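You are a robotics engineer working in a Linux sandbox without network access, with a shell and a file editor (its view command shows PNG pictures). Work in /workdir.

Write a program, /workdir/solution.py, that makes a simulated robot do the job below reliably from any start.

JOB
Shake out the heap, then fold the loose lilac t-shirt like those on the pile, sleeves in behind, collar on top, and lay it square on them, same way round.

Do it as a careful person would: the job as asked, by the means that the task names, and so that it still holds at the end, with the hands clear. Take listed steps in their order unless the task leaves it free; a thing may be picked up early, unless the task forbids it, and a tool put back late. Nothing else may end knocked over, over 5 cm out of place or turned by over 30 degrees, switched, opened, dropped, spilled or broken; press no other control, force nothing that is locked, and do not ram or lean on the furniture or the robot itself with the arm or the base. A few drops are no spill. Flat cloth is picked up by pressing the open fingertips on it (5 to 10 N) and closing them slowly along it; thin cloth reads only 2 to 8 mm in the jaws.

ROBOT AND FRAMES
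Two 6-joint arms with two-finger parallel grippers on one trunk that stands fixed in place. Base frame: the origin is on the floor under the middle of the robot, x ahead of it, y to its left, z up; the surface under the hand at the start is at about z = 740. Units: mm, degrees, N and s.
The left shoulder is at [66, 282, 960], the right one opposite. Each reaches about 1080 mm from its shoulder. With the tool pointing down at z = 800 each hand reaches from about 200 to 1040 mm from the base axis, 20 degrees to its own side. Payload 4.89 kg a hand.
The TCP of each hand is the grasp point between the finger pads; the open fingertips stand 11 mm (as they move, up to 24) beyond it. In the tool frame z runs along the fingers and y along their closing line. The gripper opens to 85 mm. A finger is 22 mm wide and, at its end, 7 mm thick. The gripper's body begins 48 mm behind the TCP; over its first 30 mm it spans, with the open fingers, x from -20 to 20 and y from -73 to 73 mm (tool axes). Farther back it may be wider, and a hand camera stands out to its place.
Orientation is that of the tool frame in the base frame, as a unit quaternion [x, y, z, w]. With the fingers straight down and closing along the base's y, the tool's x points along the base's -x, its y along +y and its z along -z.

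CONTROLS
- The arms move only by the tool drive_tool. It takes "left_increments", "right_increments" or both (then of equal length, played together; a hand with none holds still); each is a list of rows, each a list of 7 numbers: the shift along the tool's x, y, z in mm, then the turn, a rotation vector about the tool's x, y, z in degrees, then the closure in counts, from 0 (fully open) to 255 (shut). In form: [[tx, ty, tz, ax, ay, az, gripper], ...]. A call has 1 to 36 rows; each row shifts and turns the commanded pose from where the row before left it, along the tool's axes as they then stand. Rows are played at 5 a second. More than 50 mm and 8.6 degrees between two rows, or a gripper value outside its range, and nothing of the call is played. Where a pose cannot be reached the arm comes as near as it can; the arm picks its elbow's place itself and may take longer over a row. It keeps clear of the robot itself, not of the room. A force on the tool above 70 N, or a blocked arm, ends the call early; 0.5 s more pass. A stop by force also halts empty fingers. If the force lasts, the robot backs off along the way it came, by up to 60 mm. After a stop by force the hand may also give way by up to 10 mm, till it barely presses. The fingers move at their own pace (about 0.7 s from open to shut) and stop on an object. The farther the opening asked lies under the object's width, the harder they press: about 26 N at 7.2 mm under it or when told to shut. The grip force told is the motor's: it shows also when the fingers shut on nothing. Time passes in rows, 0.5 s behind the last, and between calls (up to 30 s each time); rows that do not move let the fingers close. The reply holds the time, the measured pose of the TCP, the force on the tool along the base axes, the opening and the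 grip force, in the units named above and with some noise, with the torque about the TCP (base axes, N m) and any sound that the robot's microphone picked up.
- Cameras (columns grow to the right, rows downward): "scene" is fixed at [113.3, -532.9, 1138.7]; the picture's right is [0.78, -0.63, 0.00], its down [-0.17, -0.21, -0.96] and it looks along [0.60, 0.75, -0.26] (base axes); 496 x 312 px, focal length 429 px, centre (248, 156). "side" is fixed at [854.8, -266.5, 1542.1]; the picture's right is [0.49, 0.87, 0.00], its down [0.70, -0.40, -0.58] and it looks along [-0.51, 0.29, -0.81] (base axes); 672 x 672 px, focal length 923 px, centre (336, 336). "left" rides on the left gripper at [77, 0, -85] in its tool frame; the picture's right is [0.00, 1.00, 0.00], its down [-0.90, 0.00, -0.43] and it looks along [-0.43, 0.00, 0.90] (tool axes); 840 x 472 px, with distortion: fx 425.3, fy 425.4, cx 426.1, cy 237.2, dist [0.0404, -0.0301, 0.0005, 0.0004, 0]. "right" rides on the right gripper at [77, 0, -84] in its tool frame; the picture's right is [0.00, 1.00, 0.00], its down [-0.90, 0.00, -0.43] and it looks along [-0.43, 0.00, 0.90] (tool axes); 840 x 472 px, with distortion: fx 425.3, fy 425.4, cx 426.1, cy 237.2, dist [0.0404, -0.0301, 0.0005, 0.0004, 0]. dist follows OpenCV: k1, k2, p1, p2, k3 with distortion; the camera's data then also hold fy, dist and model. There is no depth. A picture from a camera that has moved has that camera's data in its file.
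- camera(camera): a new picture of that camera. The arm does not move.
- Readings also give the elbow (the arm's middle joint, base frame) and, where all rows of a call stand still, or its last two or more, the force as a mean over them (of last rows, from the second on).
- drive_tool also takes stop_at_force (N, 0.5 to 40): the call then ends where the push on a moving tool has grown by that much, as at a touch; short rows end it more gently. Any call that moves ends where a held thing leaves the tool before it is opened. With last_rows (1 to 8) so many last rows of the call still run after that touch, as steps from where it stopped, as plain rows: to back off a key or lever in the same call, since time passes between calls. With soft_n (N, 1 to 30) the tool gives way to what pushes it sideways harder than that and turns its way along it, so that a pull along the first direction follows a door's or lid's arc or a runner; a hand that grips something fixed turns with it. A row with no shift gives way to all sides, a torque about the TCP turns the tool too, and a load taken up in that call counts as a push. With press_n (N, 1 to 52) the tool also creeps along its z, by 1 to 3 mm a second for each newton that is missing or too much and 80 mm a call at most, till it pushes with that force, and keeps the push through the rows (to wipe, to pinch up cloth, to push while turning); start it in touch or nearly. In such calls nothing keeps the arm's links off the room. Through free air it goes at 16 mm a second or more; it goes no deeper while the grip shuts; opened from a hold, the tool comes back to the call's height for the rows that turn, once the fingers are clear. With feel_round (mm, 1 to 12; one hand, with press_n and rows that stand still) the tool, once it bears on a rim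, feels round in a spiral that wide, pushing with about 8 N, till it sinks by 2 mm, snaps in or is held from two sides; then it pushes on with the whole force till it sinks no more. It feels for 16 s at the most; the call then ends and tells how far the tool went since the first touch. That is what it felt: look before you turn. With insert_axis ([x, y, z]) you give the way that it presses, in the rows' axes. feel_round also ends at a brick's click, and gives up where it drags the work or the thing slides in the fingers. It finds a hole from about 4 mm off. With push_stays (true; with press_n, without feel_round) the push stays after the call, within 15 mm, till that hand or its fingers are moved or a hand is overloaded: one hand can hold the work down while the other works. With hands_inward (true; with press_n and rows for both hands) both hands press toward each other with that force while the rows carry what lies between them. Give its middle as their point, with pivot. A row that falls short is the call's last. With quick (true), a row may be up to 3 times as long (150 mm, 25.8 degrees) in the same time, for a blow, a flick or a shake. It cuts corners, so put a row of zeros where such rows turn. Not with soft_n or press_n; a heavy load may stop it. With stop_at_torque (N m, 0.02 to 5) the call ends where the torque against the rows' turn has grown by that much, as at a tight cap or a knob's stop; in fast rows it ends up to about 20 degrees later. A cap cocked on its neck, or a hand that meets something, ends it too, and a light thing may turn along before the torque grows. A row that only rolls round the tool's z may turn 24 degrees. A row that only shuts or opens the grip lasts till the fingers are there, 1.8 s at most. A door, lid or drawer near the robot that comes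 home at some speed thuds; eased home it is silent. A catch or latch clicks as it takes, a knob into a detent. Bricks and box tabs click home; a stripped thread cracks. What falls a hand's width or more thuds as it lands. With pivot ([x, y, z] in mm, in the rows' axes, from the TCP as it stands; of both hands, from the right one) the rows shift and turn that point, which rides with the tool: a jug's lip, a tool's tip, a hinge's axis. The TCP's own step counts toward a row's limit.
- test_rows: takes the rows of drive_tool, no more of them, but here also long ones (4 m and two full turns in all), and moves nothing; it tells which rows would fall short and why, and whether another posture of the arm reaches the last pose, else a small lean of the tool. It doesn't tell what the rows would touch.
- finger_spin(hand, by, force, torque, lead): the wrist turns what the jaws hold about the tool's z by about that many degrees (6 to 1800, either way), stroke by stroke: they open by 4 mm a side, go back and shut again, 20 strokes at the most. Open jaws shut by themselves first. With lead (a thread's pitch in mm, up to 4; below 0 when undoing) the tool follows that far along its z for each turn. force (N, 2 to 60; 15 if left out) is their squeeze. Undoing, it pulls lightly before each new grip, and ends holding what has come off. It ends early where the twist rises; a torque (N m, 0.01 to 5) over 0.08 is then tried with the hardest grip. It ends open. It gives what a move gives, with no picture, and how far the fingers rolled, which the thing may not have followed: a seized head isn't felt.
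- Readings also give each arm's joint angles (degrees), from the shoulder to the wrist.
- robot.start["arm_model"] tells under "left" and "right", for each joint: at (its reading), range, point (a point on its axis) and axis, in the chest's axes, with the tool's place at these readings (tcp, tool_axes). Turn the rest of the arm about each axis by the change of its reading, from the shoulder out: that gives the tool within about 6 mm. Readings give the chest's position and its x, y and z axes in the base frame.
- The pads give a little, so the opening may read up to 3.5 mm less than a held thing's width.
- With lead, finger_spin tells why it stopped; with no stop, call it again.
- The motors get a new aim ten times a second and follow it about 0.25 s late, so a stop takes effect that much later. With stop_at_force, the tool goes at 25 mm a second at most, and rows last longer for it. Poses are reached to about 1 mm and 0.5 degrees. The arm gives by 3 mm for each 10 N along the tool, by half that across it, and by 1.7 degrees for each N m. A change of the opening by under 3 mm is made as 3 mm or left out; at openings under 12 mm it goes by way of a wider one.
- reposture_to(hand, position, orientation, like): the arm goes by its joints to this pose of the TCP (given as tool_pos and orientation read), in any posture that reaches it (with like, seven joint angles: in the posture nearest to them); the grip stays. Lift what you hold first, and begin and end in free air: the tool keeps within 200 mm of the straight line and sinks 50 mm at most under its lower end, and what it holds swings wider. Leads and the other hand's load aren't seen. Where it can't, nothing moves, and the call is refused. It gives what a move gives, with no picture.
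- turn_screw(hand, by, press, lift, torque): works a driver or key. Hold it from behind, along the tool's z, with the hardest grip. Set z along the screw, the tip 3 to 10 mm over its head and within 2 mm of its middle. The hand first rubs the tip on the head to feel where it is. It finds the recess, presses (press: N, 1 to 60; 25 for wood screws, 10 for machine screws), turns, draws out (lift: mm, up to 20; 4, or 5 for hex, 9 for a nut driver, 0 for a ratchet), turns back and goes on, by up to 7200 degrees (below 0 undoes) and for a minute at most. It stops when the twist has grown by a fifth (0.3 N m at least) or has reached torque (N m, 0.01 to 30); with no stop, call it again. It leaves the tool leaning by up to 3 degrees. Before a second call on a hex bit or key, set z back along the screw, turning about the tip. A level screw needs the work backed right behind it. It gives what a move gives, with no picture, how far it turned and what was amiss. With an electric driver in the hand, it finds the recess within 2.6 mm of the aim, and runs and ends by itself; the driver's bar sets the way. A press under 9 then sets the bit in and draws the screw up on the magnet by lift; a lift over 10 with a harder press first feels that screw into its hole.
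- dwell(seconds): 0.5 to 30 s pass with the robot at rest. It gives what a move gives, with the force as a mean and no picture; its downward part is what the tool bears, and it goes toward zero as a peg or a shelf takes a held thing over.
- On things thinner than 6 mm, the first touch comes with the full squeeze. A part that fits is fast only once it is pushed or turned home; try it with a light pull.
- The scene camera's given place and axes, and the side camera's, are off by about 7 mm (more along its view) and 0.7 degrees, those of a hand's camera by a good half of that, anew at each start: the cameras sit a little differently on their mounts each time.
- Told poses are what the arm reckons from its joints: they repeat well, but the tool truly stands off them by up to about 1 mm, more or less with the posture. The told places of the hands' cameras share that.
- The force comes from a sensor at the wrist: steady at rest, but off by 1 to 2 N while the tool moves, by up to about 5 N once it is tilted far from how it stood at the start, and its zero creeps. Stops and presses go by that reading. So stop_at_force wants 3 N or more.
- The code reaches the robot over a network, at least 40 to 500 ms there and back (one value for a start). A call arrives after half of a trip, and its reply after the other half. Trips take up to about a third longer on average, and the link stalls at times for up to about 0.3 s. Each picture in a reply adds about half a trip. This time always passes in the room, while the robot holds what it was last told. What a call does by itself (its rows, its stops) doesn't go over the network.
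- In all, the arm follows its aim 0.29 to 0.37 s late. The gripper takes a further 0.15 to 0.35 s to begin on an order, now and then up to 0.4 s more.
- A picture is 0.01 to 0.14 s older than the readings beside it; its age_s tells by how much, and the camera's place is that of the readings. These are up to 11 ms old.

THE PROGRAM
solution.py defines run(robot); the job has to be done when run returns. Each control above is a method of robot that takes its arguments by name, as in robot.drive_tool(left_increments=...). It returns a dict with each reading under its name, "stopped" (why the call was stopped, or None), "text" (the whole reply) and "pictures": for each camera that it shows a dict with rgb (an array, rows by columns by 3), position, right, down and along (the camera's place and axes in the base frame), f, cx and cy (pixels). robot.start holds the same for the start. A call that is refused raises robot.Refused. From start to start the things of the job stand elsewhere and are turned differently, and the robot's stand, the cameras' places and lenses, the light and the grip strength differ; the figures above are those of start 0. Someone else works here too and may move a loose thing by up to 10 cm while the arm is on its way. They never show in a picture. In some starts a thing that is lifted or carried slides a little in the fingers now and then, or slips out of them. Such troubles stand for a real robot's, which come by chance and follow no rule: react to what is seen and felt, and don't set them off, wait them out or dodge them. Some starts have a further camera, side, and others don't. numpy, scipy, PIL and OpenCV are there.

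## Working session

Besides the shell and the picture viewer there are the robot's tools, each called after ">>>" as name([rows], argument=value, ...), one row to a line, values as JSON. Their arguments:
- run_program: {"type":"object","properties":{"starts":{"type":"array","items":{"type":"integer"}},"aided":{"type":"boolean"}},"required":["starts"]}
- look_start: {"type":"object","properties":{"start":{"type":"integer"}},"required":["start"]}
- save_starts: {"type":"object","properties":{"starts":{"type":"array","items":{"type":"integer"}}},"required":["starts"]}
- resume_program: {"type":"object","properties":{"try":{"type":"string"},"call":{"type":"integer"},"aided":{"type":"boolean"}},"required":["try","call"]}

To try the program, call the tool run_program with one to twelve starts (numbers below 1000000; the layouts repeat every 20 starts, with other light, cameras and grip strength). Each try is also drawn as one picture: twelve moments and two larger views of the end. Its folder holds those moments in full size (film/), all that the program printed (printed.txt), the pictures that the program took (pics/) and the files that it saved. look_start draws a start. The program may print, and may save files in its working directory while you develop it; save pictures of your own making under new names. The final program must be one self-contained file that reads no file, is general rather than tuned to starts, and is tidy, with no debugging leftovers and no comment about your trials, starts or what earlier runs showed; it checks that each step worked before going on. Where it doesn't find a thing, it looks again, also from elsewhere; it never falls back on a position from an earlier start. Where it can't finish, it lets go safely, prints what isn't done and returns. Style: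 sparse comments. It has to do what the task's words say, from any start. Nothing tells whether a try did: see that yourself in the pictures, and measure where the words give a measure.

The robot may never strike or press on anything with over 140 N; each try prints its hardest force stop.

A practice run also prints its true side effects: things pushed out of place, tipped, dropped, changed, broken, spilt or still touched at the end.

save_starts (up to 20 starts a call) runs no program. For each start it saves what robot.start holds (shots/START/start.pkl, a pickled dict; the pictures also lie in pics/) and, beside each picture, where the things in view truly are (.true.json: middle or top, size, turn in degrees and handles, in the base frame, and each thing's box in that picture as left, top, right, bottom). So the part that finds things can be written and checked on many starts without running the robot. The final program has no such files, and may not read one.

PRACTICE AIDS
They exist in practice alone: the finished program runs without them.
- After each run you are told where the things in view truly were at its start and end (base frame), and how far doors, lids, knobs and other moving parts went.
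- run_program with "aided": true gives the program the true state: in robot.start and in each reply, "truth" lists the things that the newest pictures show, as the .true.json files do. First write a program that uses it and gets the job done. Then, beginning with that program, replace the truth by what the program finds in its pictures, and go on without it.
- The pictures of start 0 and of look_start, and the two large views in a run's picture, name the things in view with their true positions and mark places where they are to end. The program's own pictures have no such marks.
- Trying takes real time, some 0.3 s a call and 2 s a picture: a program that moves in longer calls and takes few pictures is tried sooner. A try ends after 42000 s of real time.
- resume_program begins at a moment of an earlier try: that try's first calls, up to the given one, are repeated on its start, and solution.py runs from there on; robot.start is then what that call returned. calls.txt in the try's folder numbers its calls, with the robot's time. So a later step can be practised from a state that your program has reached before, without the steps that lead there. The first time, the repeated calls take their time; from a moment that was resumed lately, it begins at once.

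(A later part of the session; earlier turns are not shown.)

```bash
cd /workdir/dev; wc -l a_motion.py b_vision.py c_job.py d_debug.py e_var.py; cat mk.sh; cat e_var.py; nproc; uptime
```

```text
  213 a_motion.py
  220 b_vision.py
  663 c_job.py
   83 d_debug.py
   35 e_var.py
 1214 total
#!/bin/sh
cd /workdir/dev; cat a_motion.py b_vision.py c_job.py d_debug.py > sol.py; [ -f e_var.py ] && cat e_var.py >> sol.py; true
import sys as _sys
VARIANTS = {1: dict(redo=1), 9: dict(redo=1), 16: dict(redo=1),
            10: dict(slips=[('lift', 'left', 1), ('', '', 0), ('lift', 'right', 1)]),
            19: dict(slips=[('plan', 'left', 1)]),
            4: dict(slips=[('', 'fold_side', 0), ('fold_side', 'right', 2)])}
CAP, REAL_CAP, TIME_LIMIT = 9999, 14500, 22000
_move, _flaw = Job.move, Job.flaw_on_pile


def _m(self, *legs, step=90.0):
    caller, plan = _sys._getframe(1).f_code.co_name, getattr(self, 'slips', None)
    if plan and len(legs) > 1:
        where, hand, k = plan[0]
        if not where and caller == (hand or 'lift'):
            plan.pop(0)
        elif where == caller:
            plan.pop(0)
            _move(self, *legs[:k], step=step)
            self.arms.still([hand], [30])
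            self.arms.go({hand: self.arms.pos(hand) + [0, 0, 25]})
            self.arms.still([hand], [SHUT])
            self.note('FAKE SLIP', caller, hand, self.arms.holds(hand))
            raise Setback('fake slip')
    _move(self, *legs, step=step)


def _f(self):
    flaw = _flaw(self)
    if getattr(self, 'redo', 0):
        self.redo = 0
        return flaw or 'forced redo'
    return flaw


Job.move, Job.flaw_on_pile = _m, _f
2
 15:36:52 up  7:35,  0 users,  load average: 0.31, 0.28, 0.18
```

```bash
cd /workdir/dev; sed -n 1,420p c_job.py
```

```text
SHIRT_LENGTH, HEM_WIDTH = 680.0, 476.0
PILE_HEIGHT = 40.0
HEM_LEAN, CROSSING_LEAN, PILE_LEAN = 34.0, 48.0, 22.0
TIME_LIMIT = 40000.0


class LookAgain(Exception):
    """The shirt is still in order, but no longer lies where it was seen."""


class OutOfTime(Exception):
    pass


class Job:
    def __init__(self, robot):
        self.robot, self.arms = robot, Arms(robot)
        self.began = time.monotonic()
        self.white = {}
        self.table = self.pile = self.view = self.shirt = self.low_cloth = None
        self.laid = self.crossing = None
        self.middle, self.half_body, self.may_shift, self.touched = -80.0, HEM_WIDTH / 2, 30, True

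    def note(self, *words):
        pass

    def has_time_for(self, robot_seconds):
        spent = time.monotonic() - self.began
        return spent * (1 + robot_seconds / max(self.arms.now["clock"], 30)) < TIME_LIMIT

    def doubt(self, why):
        """Starts afresh over a flaw, if there is time for that."""
        if self.has_time_for(330):
            raise Setback(why)

    # Looking

    def look(self, hand, height=4):
        view = View(self.robot.camera(camera=hand)["pictures"][hand], height, self.white.get(hand))
        self.white[hand] = view.white
        return view

    def free_table(self):
        return (GRID[..., 0] > self.table.near - 25) & ~footprint(self.pile, 16)

    def loose_cloth(self, view):
        found = patches(view.lilac & self.free_table())
        if not found:
            raise Setback("the shirt is not in view")
        return found[0]

    def rising(self):
        """Legs that lift the empty hands straight off the cloth, opening them wide, and uncross the arms."""
        arms = self.arms
        low = {h: arms.pos(h) for h in HANDS if arms.pos(h)[2] < TABLE + 130}
        first = {h: p + [0, 0, 35] for h, p in low.items()}
        if self.crossing in low:
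            low[self.crossing][1] = SIDE[self.crossing] * max(SIDE[self.crossing] * low[self.crossing][1], -100)
        then = {h: dict(pos=at(p, 170), opening=WIDE) for h, p in low.items()}
        arms.lean, self.crossing = {h: 0.0 for h in HANDS}, None
        return [{**first, "stiff": True}, {**then, "stiff": True, "rows": 4}] if low else []

    def overlook(self, x, left_y, right_y, height=580):
        poses = {h: dict(pos=at((x, y), height), yaw=0, opening=WIDE) for h, y in zip(HANDS, (left_y, right_y))}
        self.move(*self.rising(), poses, step=110)

    def find_places(self):
        for x, left_y, right_y, height in ((350, 380, -150, 580), (450, 520, -250, 560), (350, 250, -300, 640)):
            self.overlook(x, left_y, right_y, height)
            self.pile = self.pile or find_pile(self.look("left", 30))
            self.table = self.table or find_table(self.look("right", 0))
            if self.pile and self.table:
                return True
        return False

    def survey(self, height=4):
        """Looks down on the pile with the left camera and on the shirt with the right one."""
        if not self.has_time_for(60):
            raise OutOfTime()
        for self.middle in (self.middle, -480.0, 120.0):
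            self.overlook(self.table.near + 100, max(self.pile.frame.point(180)[1], self.middle + 400), self.middle)
            aside = self.look("left", 30)
            pile = find_pile(aside)
            if pile and abs(pile.width - self.pile.width) < 15 and abs(pile.length - self.pile.length) < 20:
                if norm(pile.frame.origin - self.pile.frame.origin) < 160:
                    self.pile = pile
            self.view = self.look("right", height)
            if patches(self.view.lilac & self.free_table()):
                break
        self.table = self.table._replace(far=max(self.table.far, (find_table(self.view) or self.table).far))
        self.shirt, self.touched = self.loose_cloth(self.view), False
        aside = View(aside.pic, height, aside.white)
        self.low_cloth = self.shirt & (aside.lilac | ~aside.seen)
        self.note("survey")

    def pile_edge(self):
        return GRID[footprint(self.pile, 0)][:, 1].min()

    def ground(self, place):
        ahead, left = self.pile.frame.local(place)
        return PILE_HEIGHT * (-25 < ahead < self.pile.length + 25 and abs(left) < self.pile.width / 2 + 25)

    # Handling

    def move(self, *legs, step=90.0):
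        held = [h for h in HANDS if self.arms.holds(h)]
        for close in (8, 45, 45, 45):
            legs = self.arms.go(*legs, step=step, close=close)
            if not all(self.arms.holds(h) for h in held):
                raise Setback("the shirt slipped out of the fingers")
            if not legs:
                return
            step = min(step, 48.0)
        raise Setback("an arm could not make its move")

    def must_lean(self, hand, place):
        """Whether the hand can only pinch there with its fingers side by side, closing across the arm."""
        return abs(best_tilt(hand, at(place, self.ground(place)), self.arms.lean[hand])[0]) > 12 or place[0] > self.table.far - 105

    def hover(self, spots, opening, thickness):
        """Brings the open hands over their spots; a hand that leans across goes in low, under the other arm."""
        first, then = {}, {}
        for h, (place, yaw) in spots.items():
            if self.must_lean(h, place):
                yaw = arm_plane(h, place)[0]
            elif abs(place[1] - self.table.right) < 45:
                yaw = -90 * SIDE[h]
            first[h] = dict(pos=at(place, self.ground(place) + thickness + 125), yaw=yaw, opening=opening)
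            if h == self.crossing:
                then[h] = at(place, 60)
                first[h]["pos"] = at(place + [0, 300 * SIDE[h]], 110)
        self.move(first, *[then] * bool(then), step=110)

    def press_and_close(self, places, opening, thickness, force):
        arms = self.arms
        free = {h: arms.force(h)[2] for h in places}
        touch = {h: self.ground(p) + thickness + 11 * norm(arms.rot(h).apply([0, 0, 1])[:2])
                 - np.interp(opening, [40, 52, 64, 85], [1, 3, 6, 13]) for h, p in places.items()}
        self.move(*[{h: at(p, touch[h] + above) for h, p in places.items()} for above in (45, 12, 0)], step=48)
        for rows in (4, 6, 9, 9):
            arms.still(places, [opening] * rows, press_n=force)
            self.note("pressed", free)
            if all(arms.force(h)[2] - free[h] > force / 2 for h in places):
                break
        arms.still(places, [14], press_n=force)
        self.note("closing")
        stopped = arms.still(places, [SHUT], press_n=force)
        if stopped or any(arms.now[h + "_finger_gap"] > 22 for h in places):
            arms.still(places, [SHUT] * 2)
        self.note("pinched")

    def pinch(self, spots, opening=AJAR, thickness=4, force=6, check=True, least=0.7):
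        """Spots map a hand to a place and a yaw; the fingers close square to that yaw.

        A hand that holds less than least tries again farther in. Returns how far the cloth lay off the spots."""
        self.touched, shifts = True, {}
        places = {h: np.maximum(place, [self.table.near + 20, -np.inf]) for h, (place, _) in spots.items()}
        self.hover({h: (places[h], spots[h][1]) for h in spots}, opening, thickness)
        for h in spots:
            if check and h != self.crossing:
                shifts[h] = shift_between(self.look(h, self.ground(places[h]) + thickness), self.view.lilac, places[h])
                self.note("shift", h, shifts[h])
        if any(norm(shift) > self.may_shift for shift in shifts.values()):
            self.may_shift = np.inf
            raise LookAgain()
        self.may_shift, shift = 30, sum(shifts.values(), np.zeros(2)) / max(len(shifts), 1)
        places = {h: place + shifts.get(h, shift) for h, place in places.items()}
        for enough in (least, 0.7, 0.7):
            self.press_and_close(places, opening, thickness, force)
            places = {h: p + 14 * into_cloth(self.view.lilac, p) for h, p in places.items() if not self.arms.holds(h, enough)}
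            if not places:
                return shift
            self.let_go(places, opening)
            self.move({h: self.arms.pos(h) + [0, 0, 50] for h in places})
        raise Setback("the fingers caught no cloth")

    def lift(self, *legs):
        """Lifts what both hands have just pinched; if it slips while still low, it is put back for another try."""
        start = {h: self.arms.pos(h) + [0, 0, 14] for h in HANDS}
        try:
            self.move(*legs, step=49)
        except Setback:
            if max(self.arms.pos(h)[2] for h in HANDS) > TABLE + 170:
                raise
            self.move({h: p for h, p in start.items() if self.arms.holds(h)}, step=48)
            self.let_go()
            raise LookAgain() from None

    def let_go(self, hands=HANDS, opening=AJAR, sweep=None):
        """Opens the hands; sweep gives the ways along which they then brush the pinched cloth flat."""
        self.arms.still(hands, [opening])
        if sweep:
            self.move({**{h: self.arms.pos(h) + np.append(way, 0) for h, way in sweep.items()}, "stiff": True}, step=20)

    def tip_spot(self, hand, tip, inward, yaw=None, inset=20):
        """A pinch across a tip of the cloth, with the hand turned as little as may be from yaw."""
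        yaw = arm_plane(hand, tip)[0] if yaw is None else yaw
        return tip + inset * inward, yaw + wrap(heading(inward) - yaw, 180)

    def tauten(self, frame, height, width, most=790, limit=1.8):
        """Draws the hands apart until the cloth pulls back; returns a width at which it is just taut."""
        def pull():
            return (self.arms.force("right") - self.arms.force("left"))[:2] @ frame.axes[1] / 2

        slack = pull()
        while width < most and pull() - slack < limit:
            width = min(most, width + 32)
            self.move({**frame.pair(0, width, height), "stiff": True}, {"rows": 2})
            self.note("taut", width, pull() - slack)
        return width - max(26, 7 * (pull() - slack))

    def shake(self, depth, times, top):
        low = {h: p - [0, 0, depth] for h, p in top.items()}
        self.move({**top, "stiff": True}, *[{**low, "stiff": True}, {}, {**top, "stiff": True}, {}] * times, step=145)

    # Shaking out

    def loose_end(self):
        """The tip that stands out farthest from the heap within the right hand's reach, and the way into the cloth."""
        points = GRID[(patches(self.low_cloth) or [self.shirt])[0]]
        handy = points[(points[:, 0] > self.table.near + 20) & (points[:, 0] < self.table.far - 60)
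                       & (np.abs(norm(points - arm_base("right")) - 640) < 340)]
        if not len(handy):
            handy = points
        tip = handy[np.argmax(norm(handy - points.mean(0)))]
        self.note("tip", tip)
        return tip, into_cloth(self.shirt, tip)

    def shake_and_trail(self):
        """Shakes the shirt from the right hand and trails it on the table; returns its free tip and its length."""
        x = self.table.near + 280
        start = self.arms.pos("right")
        height = max(start[2] - TABLE, 450)
        self.move({"right": start + [0, 0, 120], "left": dict(pos=at((x - 150, 520), height), yaw=0, opening=WIDE)},
                  {"right": dict(pos=at((x - 20, -60), height), yaw=30)}, {"right": at((x - 20, -60), 950)})
        self.shake(140, 3, {"right": self.arms.pos("right")})
        end = at((x, -540), 310)
        self.move({"right": at((x, -10), 850)}, {"rows": 2}, {"right": end, "left": at((x - 130, -40), 440)}, step=68)
        self.view = self.look("left")
        cloth = self.loose_cloth(self.view)
        points = GRID[cloth]
        if (points[:, 1] > end[1] + 40).any():
            points = points[points[:, 1] > end[1] + 40]
        reach = norm(points - end[:2])
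        tip = points[reach > reach.max() - 6].mean(0)
        self.note("trail", tip, reach.max() + 290)
        return tip, into_cloth(cloth, tip), reach.max() + 290

    def shake_out(self, end=None):
        """Shakes the shirt by one end, takes its lowest tip in the other hand and lays it out between the two."""
        if not self.arms.holds("right"):
            self.pinch({"right": self.tip_spot("right", *(end or self.loose_end()), inset=24)}, 56, thickness=12, force=7, check=False)
        for last in (False, False, True):
            tip, inward, length = self.shake_and_trail()
            if length > 690 or (last and length > 520):
                break
            self.move({"right": at((self.arms.pos("right")[0], -700), 130), "left": at((self.table.near + 130, 420), 450)})
            self.let_go(["right"])
            if last:
                self.middle = -400.0
                raise Setback("the shirt stays tangled")
            self.move({"right": self.arms.pos("right") + [0, 0, 80]})
            self.pinch({"right": self.tip_spot("right", tip, inward)}, 52, thickness=8, force=6, check=False)
        self.pinch({"left": self.tip_spot("left", tip, inward, -90)}, check=False)
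        self.lay_near(self.hold_up(min(length - 58, 672)), 115)

    def hold_up(self, width, turn=90, height=770):
        """Lifts the shirt between both hands, draws it taut and shakes it; returns the taut width."""
        left, right = (self.arms.pos(h) for h in HANDS)
        start, span = frame_between(left, right), norm(left - right)
        goal = Frame((self.table.near + 300, -70), 0)
        legs = [{"left": left + [0, 0, 90], "right": right + [0, 0, 90], "stiff": True}]
        for t in (0.3, 0.6, 1.0):
            frame = Frame(start.origin + t * (goal.origin - start.origin), (1 - t) * start.angle)
            pair = frame.pair(0, min(span + t * (width - span), width), 150 + (height - 150) * t)
            legs.append({h: dict(pos=p, yaw=frame.angle - turn * SIDE[h]) for h, p in pair.items()})
        self.move(*legs, {"rows": 3})
        width = self.tauten(goal, height, width)
        self.shake(110, 2, goal.pair(0, width, height))
        return width

    def lay_near(self, width, margin):
        """Lays the hanging shirt down beside the pile, drawing it toward the robot up to margin from the table's edge."""
        self.middle = min(-90.0, self.pile_edge() - 60 - width / 2)
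        frame = Frame((np.clip(self.table.near + margin, 365, 490), self.middle), 0)
        far = 550
        while any(best_tilt(h, p)[1] < 8 for h, p in frame.pair(far, width, 590).items()):
            far -= 20
        self.move(frame.pair(far, width, 600), {"rows": 2}, step=62)
        self.move(frame.pair(far / 2, width, 310), frame.pair(0, width, 36), step=62)
        self.laid = [self.arms.pos(h)[:2] for h in HANDS]
        self.let_go()

    def lay_far(self, width):
        """Draws the shirt by its hem over the table's near edge until it lies stretched out, the hem within reach."""
        frame = Frame((np.clip(330, self.table.near - 32, self.table.near - 22), min(-20, self.pile_edge() - 335)), 0)
        while any(best_tilt(h, p)[1] < 8 for h, p in frame.pair(SHIRT_LENGTH, width, 25).items()):
            frame = Frame(frame.point(-6, 3), 0)
        lean = max(best_tilt(h, p)[0] for h, p in frame.pair(SHIRT_LENGTH, width, 25).items())
        low = 18 + 0.6 * max(lean - 15, 0)
        self.note("hem hold", width, lean)
        self.move({**frame.pair(-28, width, SHIRT_LENGTH + 60), "rows": 7}, {"rows": 3}, frame.pair(-28, width, SHIRT_LENGTH - 60), step=58)
        self.move(*[frame.pair(SHIRT_LENGTH - short, width, height) for short, height in ((210, 130), (80, 45), (-8, low))], step=60)
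        self.middle = frame.origin[1]
        self.let_go(opening=60)
        return frame

    def for_hands(self, a, b):
        """Two corners in the order of the hands that can take them, or None."""
        for pair in sorted([(a, b), (b, a)], key=lambda pair: -arms_apart(pair[0].tip, pair[1].tip)):
            reach = min(max(best_tilt(h, at(c.tip + inset * c.inward, 0))[1] for inset in (20, 40)) for h, c in zip(HANDS, pair))
            if arms_apart(pair[0].tip, pair[1].tip) > 170 and reach > 3:
                return pair
        return None

    def corners(self):
        return [c for c in find_corners(self.shirt) if c.tip[0] < self.table.far - 25]

    def hem_corners(self):
        corners = [c for c in self.corners() if c.angle < 122]
        pairs = [(a, b) for a in corners for b in corners
                 if a is not b and a.angle + b.angle < 222 and hem_between(self.view, self.shirt, a.tip, b.tip)]
        self.note("corners", self.corners(), len(pairs))
        pair = min(pairs, key=lambda pair: abs(norm(pair[0].tip - pair[1].tip) - HEM_WIDTH), default=None)
        return pair and self.for_hands(*pair)

    def spread_corners(self):
        """The tip that hung lowest in the last hold, and the end of that hold that lies farther from it."""
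        line = frame_between(*self.laid)
        lowest = max(self.corners(), key=lambda c: line.local(c.tip)[0] - c.angle / 2, default=None)
        if lowest is None or line.local(lowest.tip)[0] < 230:
            return None
        place = max(self.laid, key=lambda p: norm(p - lowest.tip))
        ends = [c for c in self.corners() if norm(c.tip - place) < 130]
        return ends and self.for_hands(lowest, min(ends, key=lambda c: norm(c.tip - place) + c.angle))

    def lift_by(self, pair, hem=False):
        """Pinches two corners and holds the shirt up by them; returns the taut width."""
        frame, spots = frame_between(pair[0].tip, pair[1].tip), {}
        for h, c in zip(HANDS, pair):
            inset = next((d for d in (20, 30) if best_tilt(h, at(c.tip + d * c.inward, 0))[1] > 3), 40)
            spots[h] = self.tip_spot(h, c.tip, c.inward, frame.angle - 90 * SIDE[h], inset)
        # Fingers that close along the hem pull against the other hand's, unless both of them stand on the cloth.
        along = hem and any(self.must_lean(h, place) for h, (place, _) in spots.items())
        turn = 0 if along else 90
        if hem:
            spots = {h: (place - 18 * along * SIDE[h] * frame.axes[1], frame.angle - turn * SIDE[h]) for h, (place, _) in spots.items()}
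        self.pinch(spots)
        self.laid = None
        span = norm(self.arms.pos("left") - self.arms.pos("right"))
        return self.hold_up(span - 15 if hem else max(span + 5, 400), turn)

    def open_further(self, turn):
        """One more hold and lay; returns the shirt's middle line once it lies open, face down, its collar toward the robot."""
        hem = self.hem_corners()
        spread = self.laid and turn != 5 and self.spread_corners()
        if hem:
            width = self.lift_by(hem, True)
            if 370 < width < 505:
                frame = self.lay_far(width)
                self.survey()
                frame, length, edges = self.lying(frame)
                contrast, _ = neckline(self.view, frame)
                self.note("flat", frame.origin, frame.angle, length, contrast, edges[2][::10].round(), edges[1][::10].round())
                if contrast > 0.06:
                    # Shaken out from this sleeve, the same holds leave the other face up.
                    tip = frame.point(edges[0][edges[2][:60].argmax()], edges[2][:60].max())
                    self.shake_out((tip, into_cloth(self.shirt, tip)))
                elif length > 630 and (min(edges[2].max(), -edges[1].min()) > 248 or turn > 2):
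                    return frame
            else:
                self.lay_near(width, 115)
        elif spread:
            self.lay_near(self.lift_by(spread), 35)
        else:
            self.shake_out()
        return None

    def open_out(self):
        if self.arms.holds("right"):
            self.shake_out()
        for turn in range(10):
            frame = self.on_fresh_look(self.open_further, turn)
            if frame:
                return frame
        raise Setback("the shirt would not lie open")

    def on_fresh_look(self, step, argument, height=4):
        """Runs a step from a new survey, and again if the shirt was moved or slipped as it was taken up."""
        for _ in range(3):
            if self.touched:
                self.survey(height)
            try:
                return step(argument)
            except LookAgain:
                self.note("again")
                continue
        raise Setback("the shirt could not be taken up")

    # Folding

    def lying(self, frame, by_right_edge=False):
        """The middle line, from the collar, of the shirt that lies roughly along frame; its length and its side edges."""
        points = GRID[self.shirt]
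        hem = np.percentile(frame.local(points)[:, 0], 99.5)
        frame = centre_line(points, frame, hem - 370, hem - 40, 0 if by_right_edge else 0.5)
        frame = Frame(frame.point(0, self.half_body * by_right_edge), frame.angle)
        local = frame.local(points)
        start, hem = np.percentile(local[np.abs(local[:, 1]) < 110, 0], [0.1, 99.5])
        frame = Frame(frame.point(start), frame.angle)
        return frame, hem - start, extents(frame.local(points))

    def out_at(self, edges, side, ahead):
        return np.interp(ahead, edges[0], edges[2] if side == "left" else -edges[1])

    def half_widths(self):
        """Where the creases are to run at the shoulder and at the hem; they ease outward when the shirt is lifted."""
        return self.pile.width / 2 - np.array([14, 10])

    def arcs(self, frame, creases):
```

```bash
cd /workdir/dev; sed -n 420,670p c_job.py
```

```text
    def arcs(self, frame, creases):
        """Legs that take each hand over its crease (mm from the middle line) and as far beyond it."""
        ways = {}
        for h, crease in creases.items():
            ahead, left = frame.local(self.arms.pos(h))
            radius = max(abs(left) - crease - 18, 16)
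            ways[h] = [at(frame.point(ahead, left - np.sign(left) * radius * (1 - np.cos(t))),
                          14 + (4 + 0.65 * radius) * np.sin(t)) for t in np.radians([30, 60, 90, 120, 150, 180])]
        return [{h: way[i] for h, way in ways.items()} for i in range(6)]

    def fold_side(self, frame, length, edges, side, creases):
        """Folds one side onto the back: that side's hand takes the hem, the other leans across to the shoulder."""
        other, hem = HANDS[side == "left"], length - 24
        # Leaning, and not stretched too far, the hem hand keeps its elbow above the arm that passes under it.
        while (norm(frame.point(hem, SIDE[side] * 225) - arm_base(side)) > 955
               or best_tilt(side, at(frame.point(hem, SIDE[side] * 50), 20))[1] < 8):
            hem -= 8
        spots = {h: (frame.point(ahead, SIDE[side] * (self.out_at(edges, side, ahead) - 14)), frame.angle)
                 for h, ahead in ((side, hem), (other, 110))}
        self.arms.lean, self.crossing = {side: HEM_LEAN, other: CROSSING_LEAN}, other
        frame = Frame(frame.origin + self.pinch(spots, 42, force=5), frame.angle)
        self.move(*self.arcs(frame, {other: creases[0], side: creases[1]}), step=48)
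        self.let_go(opening=34, sweep={side: -38 * SIDE[side] * frame.axes[1]})

    def fold_left(self, frame):
        frame, length, edges = self.lying(frame)
        self.half_body = np.median(self.out_at(edges, "right", np.linspace(length - 350, length - 60, 20)))
        self.fold_side(frame, length, edges, "left", self.half_widths() + [3, 16])
        return frame

    def fold_right(self, frame):
        frame, length, edges = self.lying(frame, by_right_edge=True)
        wanted = self.half_widths()
        first = np.polyval(line_through(edges[0][12:-8], edges[2][12:-8]), [110, length - 24])
        self.note("half", frame.origin, frame.angle, first, edges[2][::10].round(), edges[1][::10].round())
        if np.abs(first - wanted).max() > 38:
            raise Setback("the first side did not fold over")
        self.fold_side(frame, length, edges, "right", wanted + 0.6 * (wanted - first) + [21, -4])
        return frame

    def turn_in(self, frame):
        """Lays a tip that stands out beyond the strip's edges onto the back."""
        frame, length, edges = self.lying(frame)
        along = np.arange(50, length - 20, 6)
        outs = {h: self.out_at(edges, h, along) for h in HANDS}
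        beyond = {h: out - np.polyval(line_through(along, out), along) for h, out in outs.items()}
        side = max(HANDS, key=lambda h: beyond[h].max())
        i = beyond[side].argmax()
        self.note("strip", side, along[i], beyond[side][i], edges[2][::10].round(), edges[1][::10].round())
        if beyond[side][i] > 14:
            out, opening = outs[side][i], np.clip(beyond[side][i] + 10, 24, 46)
            self.pinch({side: (frame.point(along[i], SIDE[side] * (out + 8 - opening / 2)), frame.angle)}, opening, force=5)
            self.move(*[{side: leg[side] + [0, 0, 14]} for leg in self.arcs(frame, {side: out - beyond[side][i] - 34})], step=48)
            self.let_go([side], 30)
        return frame

    def fold_across(self, frame):
        """Lifts the shoulders and lays them on the hem, so that the front comes on top."""
        frame, length, _ = self.lying(frame)
        frame = centre_line(GRID[self.shirt], frame, 60, length - 60)
        local = frame.local(GRID[self.shirt])
        ahead, low, high = extents(local)
        if np.abs(np.percentile((high - low)[8:-4], [10, 90]) - self.half_widths().sum() - 4).max() > 34:
            self.doubt("the strip is not as wide as the pile")
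        hem = np.median(extents(local[np.abs(local[:, 1]) < 120][:, ::-1])[2])
        part, spots = (ahead > 55) & (ahead < 110), {}
        for h, out in zip(HANDS, (np.median(high[part]) - 25, np.median(low[part]) + 25)):
            seam = np.percentile(local[np.abs(local[:, 1] - out) < 10, 0], 0.5)
            spots[h] = frame.point(seam + 14, out), frame.angle - 90 * SIDE[h]
        frame = Frame(frame.origin + self.pinch(spots, 48, thickness=7), frame.angle)
        held = {h: frame.local(self.arms.pos(h)) for h in HANDS}
        tab, centre = np.mean(list(held.values()), 0)
        size = self.pile.length + 22
        top = size - tab

        def hands(ahead, height, aside=0.0, spread=8.0):
            """The hands turned over: the one that holds nearer to the collar now leads."""
            return {h: at(frame.point(ahead + tab - a, left + aside + SIDE[h] * spread), height) for h, (a, left) in held.items()}

        self.lift(hands(tab + 10, 70, spread=0), hands(tab + 40, 220), hands(tab + 50, top + 50))
        local = frame.local(GRID[self.loose_cloth(self.look("left", 6))])
        drawn = np.median(extents(local[np.abs(local[:, 1]) < 100][:, ::-1])[2])
        ahead, low, high = extents(local)
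        aside = np.clip(np.median((low + high)[np.abs(ahead - drawn + 70) < 45]) / 2 - centre, -35, 35)
        end = drawn + 2 * size + 22 - hem - tab
        self.note("across", hem, tab, drawn, end, aside)
        self.move(hands(end - top, top + 12), hands(end - 60, 85, aside), hands(end, 26, aside), step=50)
        self.let_go(opening=40, sweep={h: 30 * frame.axes[0] for h in HANDS})
        return frame

    # Laying it on the pile

    def take_packet(self, frame):
        """Pinches through all layers at the fold; returns a frame on the fold and the packet's length."""
        points = GRID[self.shirt]
        fold = np.percentile(frame.local(points)[:, 0], 0.5)
        frame = centre_line(points, frame, fold + 40, fold + 260)
        local = frame.local(points)
        across, near, _ = extents(local[:, ::-1])
        fold, collar, edges = np.median(near[np.abs(across) < 120]), np.percentile(local[:, 0], 99.9), extents(local)
        contrast, _ = neckline(self.view, Frame(frame.point(collar), frame.angle + 180))
        self.note("packet", collar - fold, contrast, edges[2][::6].round(), edges[1][::6].round(), (near[::5] - fold).round())
        if abs(collar - fold - self.pile.length - 10) > 32 or contrast < 0.04:
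            self.doubt("the folded shirt is not like those on the pile")
        spots = {}
        for h in HANDS:
            left = SIDE[h] * (self.out_at(edges, h, fold + 50) - 44)
            spots[h] = frame.point(np.interp(left, across, near) + 18, left), frame.angle - 90 * SIDE[h]
        shift = self.pinch(spots, 60, thickness=10, force=7, least=4.2)
        return Frame(frame.point(fold) + shift, frame.angle), collar - fold

    def onto_pile(self, frame):
        frame, size = self.take_packet(frame)
        held = {h: frame.local(self.arms.pos(h)) for h in HANDS}
        self.lift(*[self.holding(held, frame, *leg) for leg in ((20, 60), (0.55 * size, 0.65 * size), (0.8 * size, size + 65))])
        self.lay_packet(held, size)

    def holding(self, held, frame, ahead, height):
        """The hands for the packet's fold at this place, given where on the packet they hold."""
        return {h: dict(pos=at(frame.point(ahead + a, left), height), yaw=frame.angle - 90 * SIDE[h]) for h, (a, left) in held.items()}

    def lay_packet(self, held, size):
        """Lands the collar beyond the pile's far edge and draws the packet toward the robot until it covers the pile."""
        hang = size - 14
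        high, wanted = PILE_HEIGHT + hang + 34, hang + 60

        def plan():
            """Where the fold is to lie, how far the hands can go beyond that, and the run-up for a swing that makes up the rest."""
            goal, reach = Frame(self.pile.frame.point((self.pile.length - size) / 2 + 3, -3), self.pile.frame.angle), wanted
            while best_tilt("right", self.holding(held, goal, reach, high)["right"]["pos"])[1] < 8:
                reach -= 4
            run_up = min(3 * (wanted - reach), 330) * (wanted - reach > 60)
            tilt = best_tilt("right", self.holding(held, goal, reach, high)["right"]["pos"])[0]
            self.arms.lean["right"] = max(tilt, PILE_LEAN)
            self.move({**self.holding(held, goal, reach - run_up, high), "step": 48}, {"rows": 2})
            return goal, reach, run_up

        goal, reach, run_up = plan()
        shift = shift_between(self.look("left", 30), footprint(self.pile, 0), self.pile.frame.point(10, self.pile.width / 2 - 10))
        self.note("hanging", held, size, wanted - reach, run_up, shift)
        if norm(shift) > 30 and not run_up:
            self.pile = self.pile._replace(frame=Frame(self.pile.frame.origin + shift, self.pile.frame.angle))
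            goal, reach, run_up = plan()
        if run_up:
            legs = [{**self.holding(held, goal, reach - share * run_up, high - drop), "step": 145}
                    for share, drop in ((0.6, 0), (0.2, 0), (0, 0), (0, 20), (0, 160))]
        else:
            legs = [self.holding(held, goal, reach - 8, high - 50)]
        self.move(*legs, self.holding(held, goal, min(reach - 20, 0.55 * hang), PILE_HEIGHT + 0.47 * hang), step=44)
        self.note("scene")
        self.arms.lean["right"] = PILE_LEAN
        self.move(self.holding(held, goal, 48, PILE_HEIGHT + 48), self.holding(held, goal, 0, PILE_HEIGHT + 16), step=36)
        self.note("landed")
        self.let_go(opening=60)
        self.move(self.holding(held, goal, 8, PILE_HEIGHT + 55), self.holding(held, goal, 90, PILE_HEIGHT + 140))

    def flaw_on_pile(self):
        """Looks at the pile from above; returns what is amiss with the shirt on it, if anything."""
        pile = self.pile
        middle = pile.frame.point(pile.length / 2)
        self.overlook(middle[0] - 135, middle[1], -200, 470)
        self.view = self.look("left", 48)
        found = patches(self.view.lilac)
        if not found:
            raise Setback("the pile is not in view")
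        self.shirt = max(found, key=lambda patch: (patch & footprint(pile, 0)).sum())
        local = pile.frame.local(GRID[self.shirt]) - [pile.length / 2, 0]
        beyond = np.abs(np.percentile(local, [0.1, 99.9], axis=0)) - [pile.length / 2, pile.width / 2]
        contrast, aside = neckline(self.view, Frame(pile.frame.point(pile.length + 10), pile.frame.angle + 180))
        chest = (np.abs(pile.frame.local(GRID) - [130, 0]) < 100).all(-1)
        self.note("inspect", beyond, contrast, aside, self.view.wrinkles(chest), pile.frame.origin, pile.frame.angle, pile.length, pile.width)
        self.note("scene")
        if (beyond > [31, 26]).any() or (beyond.sum(0) > [40, 31]).any():
            return "it sticks out over the pile"
        if contrast < 0.05 or abs(aside) > 30:
            return "its collar does not show in the middle"
        if self.view.wrinkles(chest) > 0.07:
            return "it is wrinkled"
        return None

    def take_off_pile(self):
        place = self.pile.frame.point(70, 0)
        self.pinch({"left": (place, self.pile.frame.angle - 90)}, 50, thickness=12, force=5, check=False)
        self.move({"left": self.arms.pos("left") + [0, 0, 480]}, step=60)

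    def attempt(self):
        frame = self.open_out()
        for step, height in ((self.fold_left, 4), (self.fold_right, 6), (self.turn_in, 8), (self.turn_in, 8),
                             (self.fold_across, 8), (self.onto_pile, 18)):
            frame = self.on_fresh_look(step, frame, height)
        flaw = self.flaw_on_pile()
        if flaw and self.has_time_for(330):
            self.note("setback", flaw)
            self.take_off_pile()
            raise Setback(flaw)
        return flaw

    def recover(self):
        """Lets go after a setback, unless the shirt hangs from the right hand; from the left it is laid out in a line."""
        arms, self.laid, self.touched = self.arms, None, True
        hanging = [h for h in HANDS if arms.holds(h) and arms.pos(h)[2] > TABLE + 170][-1:]
        self.let_go([h for h in HANDS if h not in hanging], 60)
        if hanging == ["left"]:
            x, y = self.table.near + 240, min(120, self.pile_edge() - 90)
            height = max(arms.pos("left")[2] - TABLE, 450)
            self.move({"left": arms.pos("left") + [0, 0, 60], "right": dict(pos=at((x - 120, -620), height), yaw=0, opening=WIDE)},
                      {"left": dict(pos=at((x, y), height), yaw=-30)}, {"left": at((x, y), 900)}, {"rows": 4},
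                      {"left": at((x - 80, y - 540), 50), "right": at((x - 120, -700), 450)}, step=70)
            self.let_go(["left"], 60)
            self.middle = y - 270

    def stand_clear(self):
        """Sets down whatever hangs from the hands, lets go and lifts them."""
        arms = self.arms
        lowered = {h: at(arms.pos(h), 120) for h in HANDS if arms.holds(h) and arms.pos(h)[2] > TABLE + 130}
        if lowered:
            arms.go(lowered, step=48)
        self.let_go(opening=WIDE)
        legs = self.rising()
        if legs:
            arms.go(*legs)


def run(robot):
    job, undone = Job(robot), "the pile or the table was not found"
    for tries in range(6):
        try:
            if not (job.table and job.pile or job.find_places()):
                break
            if tries:
                job.recover()
            undone = job.attempt()
            break
        except Setback as setback:
            undone = str(setback)
            job.note("setback", setback)
        except OutOfTime:
            undone = "time ran out"
            break
    if undone:
        job.stand_clear()
        print(f"Not done: the shirt does not lie neatly folded on the pile ({undone}).")
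    else:
        print("The shirt lies folded on the pile.")
```

```bash
cd /workdir/dev; cat a_motion.py; cat d_debug.py
```

```text
"""Shakes out a heaped t-shirt, folds it like those on the pile and lays it on them."""
import time
from collections import namedtuple

import cv2
import numpy as np
from scipy.spatial.transform import Rotation as Rot

HANDS = ("left", "right")
SIDE = {"left": 1, "right": -1}
TABLE = 740.0
DOWN = Rot.from_quat([0, 1, 0, 0])
FINGERTIP = np.array([0, 0, 24.0])
SHUT, AJAR, WIDE = 0.0, 46.0, 85.0
ROWS_PER_CALL = 16


class Setback(Exception):
    """A step did not work; the shirt has to be taken up afresh."""


def norm(v):
    return np.linalg.norm(v, axis=-1)


def unit(v):
    return np.asarray(v, float) / max(norm(v), 1e-9)


def heading(v):
    return np.degrees(np.arctan2(v[1], v[0]))


def toward(angle):
    return np.array([np.cos(np.radians(angle)), np.sin(np.radians(angle))])


def left_of(v):
    return np.array([-v[1], v[0]])


def wrap(angle, period=360):
    return (angle + period / 2) % period - period / 2


def at(xy, height):
    return np.array([xy[0], xy[1], TABLE + height])


class Frame:
    """Flat coordinates (ahead, to the left) about an origin."""

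    def __init__(self, origin, angle):
        self.origin, self.angle = np.array(origin, float), angle
        self.axes = np.array([toward(angle), toward(angle + 90)])

    def local(self, points):
        return (np.asarray(points)[..., :2] - self.origin) @ self.axes.T

    def point(self, ahead, left=0.0):
        return self.origin + np.array([ahead, left]) @ self.axes

    def pair(self, ahead, width, height):
        """Places for both hands side by side."""
        return {h: at(self.point(ahead, SIDE[h] * width / 2), height) for h in HANDS}


def frame_between(left, right):
    return Frame((left[:2] + right[:2]) / 2, wrap(heading(left - right) - 90))


def arm_base(hand):
    return np.array([60.0, 420.0 * SIDE[hand]])


def arm_plane(hand, p):
    """Heading of the arm's vertical plane, and the distance of p along it."""
    d = p[:2] - arm_base(hand)
    r = max(norm(d), 140)
    return heading(d) + SIDE[hand] * np.degrees(np.arcsin(127 / r)), np.sqrt(r * r - 127 ** 2)


TILTS = np.arange(-40.0, 96.0, 0.5)


def best_tilt(hand, p, wanted=0.0):
    """The lean of the tool in the arm's plane, nearest to the wanted one, that leaves the arm some reach to spare.

    Returns the lean and what is then left of the reach (below 0: out of reach)."""
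    s, c = np.sin(np.radians(TILTS)), np.cos(np.radians(TILTS))
    out, up = arm_plane(hand, p)[1] - 266 * s, p[2] - 960 + 266 * c
    outer = 814 - np.hypot(out - 100 * c, up - 100 * s)
    inner = out - np.interp(up, [200, 400], [252, 130])
    cost = np.abs(TILTS - wanted) + 0.05 * np.maximum(40 - outer, 0) ** 2 + 0.2 * np.maximum(16 - inner, 0) ** 2
    cost += 4 * np.maximum(TILTS - np.interp(p[2] - TABLE, [0, 60, 300], [31, 55, 95]), 0)
    i = np.argmin(cost)
    return TILTS[i], min(outer[i], inner[i] + 10)


def posture(hand, p, yaw, lean):
    """Heading of the arm's plane, lean of the tool in it, and the yaw as far as the wrist allows it."""
    plane = arm_plane(hand, p)[0]
    return np.array([plane, best_tilt(hand, p, lean)[0], plane + np.clip(wrap(yaw - plane), -160, 160)])


def orientation(plane, lean, yaw):
    return Rot.from_rotvec(lean * np.append(toward(plane - 90), 0), degrees=True) * Rot.from_euler("z", yaw, degrees=True) * DOWN


def posture_of(hand, p, rot):
    plane, fingers = arm_plane(hand, p)[0], rot.apply([0, 0, 1])
    lean = np.degrees(np.arctan2(fingers[:2] @ toward(plane), -fingers[2]))
    upright = orientation(plane, lean, 0).inv() * rot
    return np.array([plane, lean, plane + wrap(-heading(upright.apply([1, 0, 0])) - plane)])


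def within_reach(hand, p):
    """p, drawn toward the arm's base if it lies too far out."""
    p = np.array(p, float)
    while best_tilt(hand, p)[1] < 3 and arm_plane(hand, p)[1] > 500:
        p[:2] -= 4 * unit(p[:2] - arm_base(hand))
    return p


def arms_apart(left, right):
    """How far the two arms pass each other, seen from above, with the hands at these points."""
    t = np.linspace(0.3, 1, 15)[:, None]
    a, b = (arm_base(h) + t * (p[:2] - arm_base(h)) for h, p in zip(HANDS, (left, right)))
    return norm(a[:, None] - b).min()


def row_between(start, end):
    (p, r, _), (q, s, opening) = start, end
    turn = r.inv() * s
    shift = r.inv().apply(q - p) + FINGERTIP - turn.apply(FINGERTIP)
    return [*map(float, shift), *map(float, turn.as_rotvec(degrees=True)), round(255 * (1 - opening / WIDE))]


class Arms:
    """Moves the fingertips of both hands through waypoints given in the base frame."""

    def __init__(self, robot):
        self.robot = robot
        self.now = robot.start
        self.opening = {h: WIDE for h in HANDS}
        self.lean = {h: 0.0 for h in HANDS}
        self.yaw = {h: heading(self.rot(h).apply([0, 1, 0])) - 90 for h in HANDS}

    def rot(self, hand):
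        return Rot.from_quat(self.now[hand + "_orientation"])

    def pos(self, hand):
        return self.now[hand + "_tool_pos"] + self.rot(hand).apply(FINGERTIP)

    def force(self, hand):
        return np.array(self.now[hand + "_contact_force"], float)

    def holds(self, hand, least=0.7):
        return self.opening[hand] == SHUT and self.now[hand + "_finger_gap"] > least

    def drive(self, rows, **options):
        """Plays the rows; returns why they were cut short, if they were."""
        for h, r in rows.items():
            self.opening[h] = WIDE * (1 - r[-1][6] / 255)
        try:
            self.now = self.robot.drive_tool(**{h + "_increments": r for h, r in rows.items()}, **options)
        except self.robot.Refused as refusal:
            self.now = self.robot.dwell(seconds=0.5)
            return str(refusal)
        return self.now["stopped"]

    def still(self, hands, openings, **options):
        rows = [[0, 0, 0, 0, 0, 0, round(255 * (1 - o / WIDE))] for o in openings]
        return self.drive({h: rows for h in hands}, **options)

    def go(self, *legs, step=90.0, close=8.0):
        """Each leg maps a hand to a position or to a dict with pos, yaw and opening.

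        A leg may give its own step (mm per row) or a least number of rows, or keep the tool's lean (stiff).
        Returns the legs that were left undone; one that ended closer than close counts as done."""
        hands = [h for h in HANDS if any(h in leg for leg in legs)]
        poses = {h: [(self.pos(h), self.rot(h), self.opening[h])] for h in hands}
        leg_of_row = []
        for k, leg in enumerate(legs):
            ends = {}
            for h in hands:
                p, rot, opening = poses[h][-1]
                want = leg.get(h, p) if isinstance(leg.get(h), dict) else {"pos": leg.get(h, p)}
                self.yaw[h] = want.get("yaw", self.yaw[h])
                q, start = within_reach(h, want["pos"]) if h in leg else p, posture_of(h, p, rot)
                end = posture(h, q, self.yaw[h], self.lean[h]) if h in leg else start
                if leg.get("stiff"):
                    end = np.array([start[0], max(start[1], best_tilt(h, q)[0]), start[2]])
                ends[h] = p, q, start, end, want.get("opening", opening)
            n = int(np.ceil(max(max(leg.get("rows", 1), norm(q - p) / leg.get("step", step), norm((end - start)[1:]) / 18)
                                for p, q, start, end, _ in ends.values()) - 1e-3))
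            for h, (p, q, start, end, opening) in ends.items():
                poses[h] += [(p + t * (q - p), orientation(*(start + t * (end - start))), opening)
                             for t in np.arange(1, n + 1) / n]
            leg_of_row += [k] * n
        rows = {h: [row_between(a, b) for a, b in zip(poses[h], poses[h][1:])] for h in hands}
        for i in range(0, len(leg_of_row), ROWS_PER_CALL):
            part = {h: rows[h][i:i + ROWS_PER_CALL] for h in hands}
            quick = any(norm(r[:3]) > 49.9 or norm(r[3:6]) > 8.5 for h in hands for r in part[h])
            stopped = self.drive(part, quick=quick)
            if stopped or any(norm(poses[h][i + len(part[h])][0] - self.pos(h)) > 15 for h in hands):
                off = sum(norm([pose[0] - self.pos(h) for pose in poses[h][i:i + ROWS_PER_CALL]]) for h in hands)
                k = leg_of_row[min(i + off.argmin(), len(leg_of_row) - 1)]
                last = np.searchsorted(leg_of_row, k, side="right")
                return legs[k + all(norm(poses[h][last][0] - self.pos(h)) < close for h in hands):]
        return ()


import time as _time
_t0 = _time.time()
_run = run


class Quit(Exception):
    pass


def _fmt(x):
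    if isinstance(x, Corner):
        return '(%d %d %d)' % (*x.tip, x.angle)
    if isinstance(x, dict):
        return '{' + ' '.join(k[0] + ':' + _fmt(v) for k, v in x.items()) + '}'
    if isinstance(x, (list, tuple)):
        return '[' + ' '.join(map(_fmt, x)) + ']'
    if isinstance(x, np.ndarray):
        return ' '.join(str(x.round(1)).split())
    return '%.3g' % x if isinstance(x, (float, np.floating)) else str(x)


class Spy:
    def __init__(self, robot):
        self.r, self.start, self.Refused, self.n, self.truth = robot, robot.start, robot.Refused, 0, robot.start.get('truth', [])

    def __getattr__(self, name):
        def call(**kw):
            self.n += 1
            try:
                got = getattr(self.r, name)(**kw)
            except self.Refused as e:
                print('   REFUSED', self.n, e, flush=True)
                raise
            if name == 'camera':
                self.truth = got.get('truth', [])
            if got.get('stopped'):
                print('   STOP', self.n, got['stopped'], flush=True)
            for line in got.get('text', '').split('\n'):
                if 'sound' in line or 'heard' in line or 'out of reach' in line:
                    print('   TEXT', self.n, line[:250])
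            return got
        return call


def _note(self, *words):
    a = self.arms
    if self.pile and not hasattr(self, 'layout'):
        c = self.pile.frame.point(self.pile.length / 2)
        self.layout = int(np.argmin(norm(np.array(PILES) - c) + 500 * (np.abs(np.array(NEARS) - self.table.near) > 25)))
        self.__dict__.update(VARIANTS.get(self.layout, {}))
        print('layout', self.layout, VARIANTS.get(self.layout), self.table, _fmt(c), self.pile.frame.angle, self.pile.length, self.pile.width)
    s = '%d t%.0f r%.0f ' % (self.robot.n, a.now['clock'], _time.time() - _t0) + ' '.join(map(_fmt, words))
    if words[0] in ('pressed', 'closing', 'pinched', 'hanging', 'landed', 'setback', 'across'):
        s += ' | ' + ' '.join('%s %s gap %.1f grip %.0f F %s' % (h[0], _fmt(a.pos(h).round()), a.now[h + '_finger_gap'], a.now[h + '_grasp_force'], _fmt(a.force(h))) for h in HANDS if a.opening[h] < 85 or a.pos(h)[2] < 900)
    if words[0] in ('survey', 'trail', 'face', 'inspect', 'hem hold'):
        for t in self.robot.truth:
            if t['name'].startswith('lilac'):
                s += ' | truth %s neck %s open %s top %s' % (np.array(t['own_corners']).astype(int).tolist(), t['neck'], t['lies_open'], t.get('top_z'))
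                if words[0] == 'inspect':
                    s += ' corners %s centre %s' % (t.get('corners'), t.get('centre'))
    print(s, flush=True)
    if words[0] in ('hanging', 'scene') and SCENE:
        self.robot.camera(camera='scene')
    if words[0] in ('corners', 'setback') and (a.now['clock'] > CAP or _time.time() - _t0 > REAL_CAP):
        self.stand_clear()
        raise Quit()


Job.note = _note
CAP, REAL_CAP, SCENE = 420, 6600, True


def run(robot):
    spy = Spy(robot)
    try:
        _run(spy)
    except Quit:
        print('QUIT')


VARIANTS = {}
PILES = [(497,445),(536,338),(636,452),(579,478),(520,510),(484,405),(549,405),(581,535),(490,422),(531,342),(511,352),(505,368),(652,387),(513,499),(564,515),(557,509),(711,471),(541,475),(638,449),(544,487)]
NEARS = [395 if k == 16 else 295 if k in (2,7,12,15,17,18,19) else 245 for k in range(20)]
```

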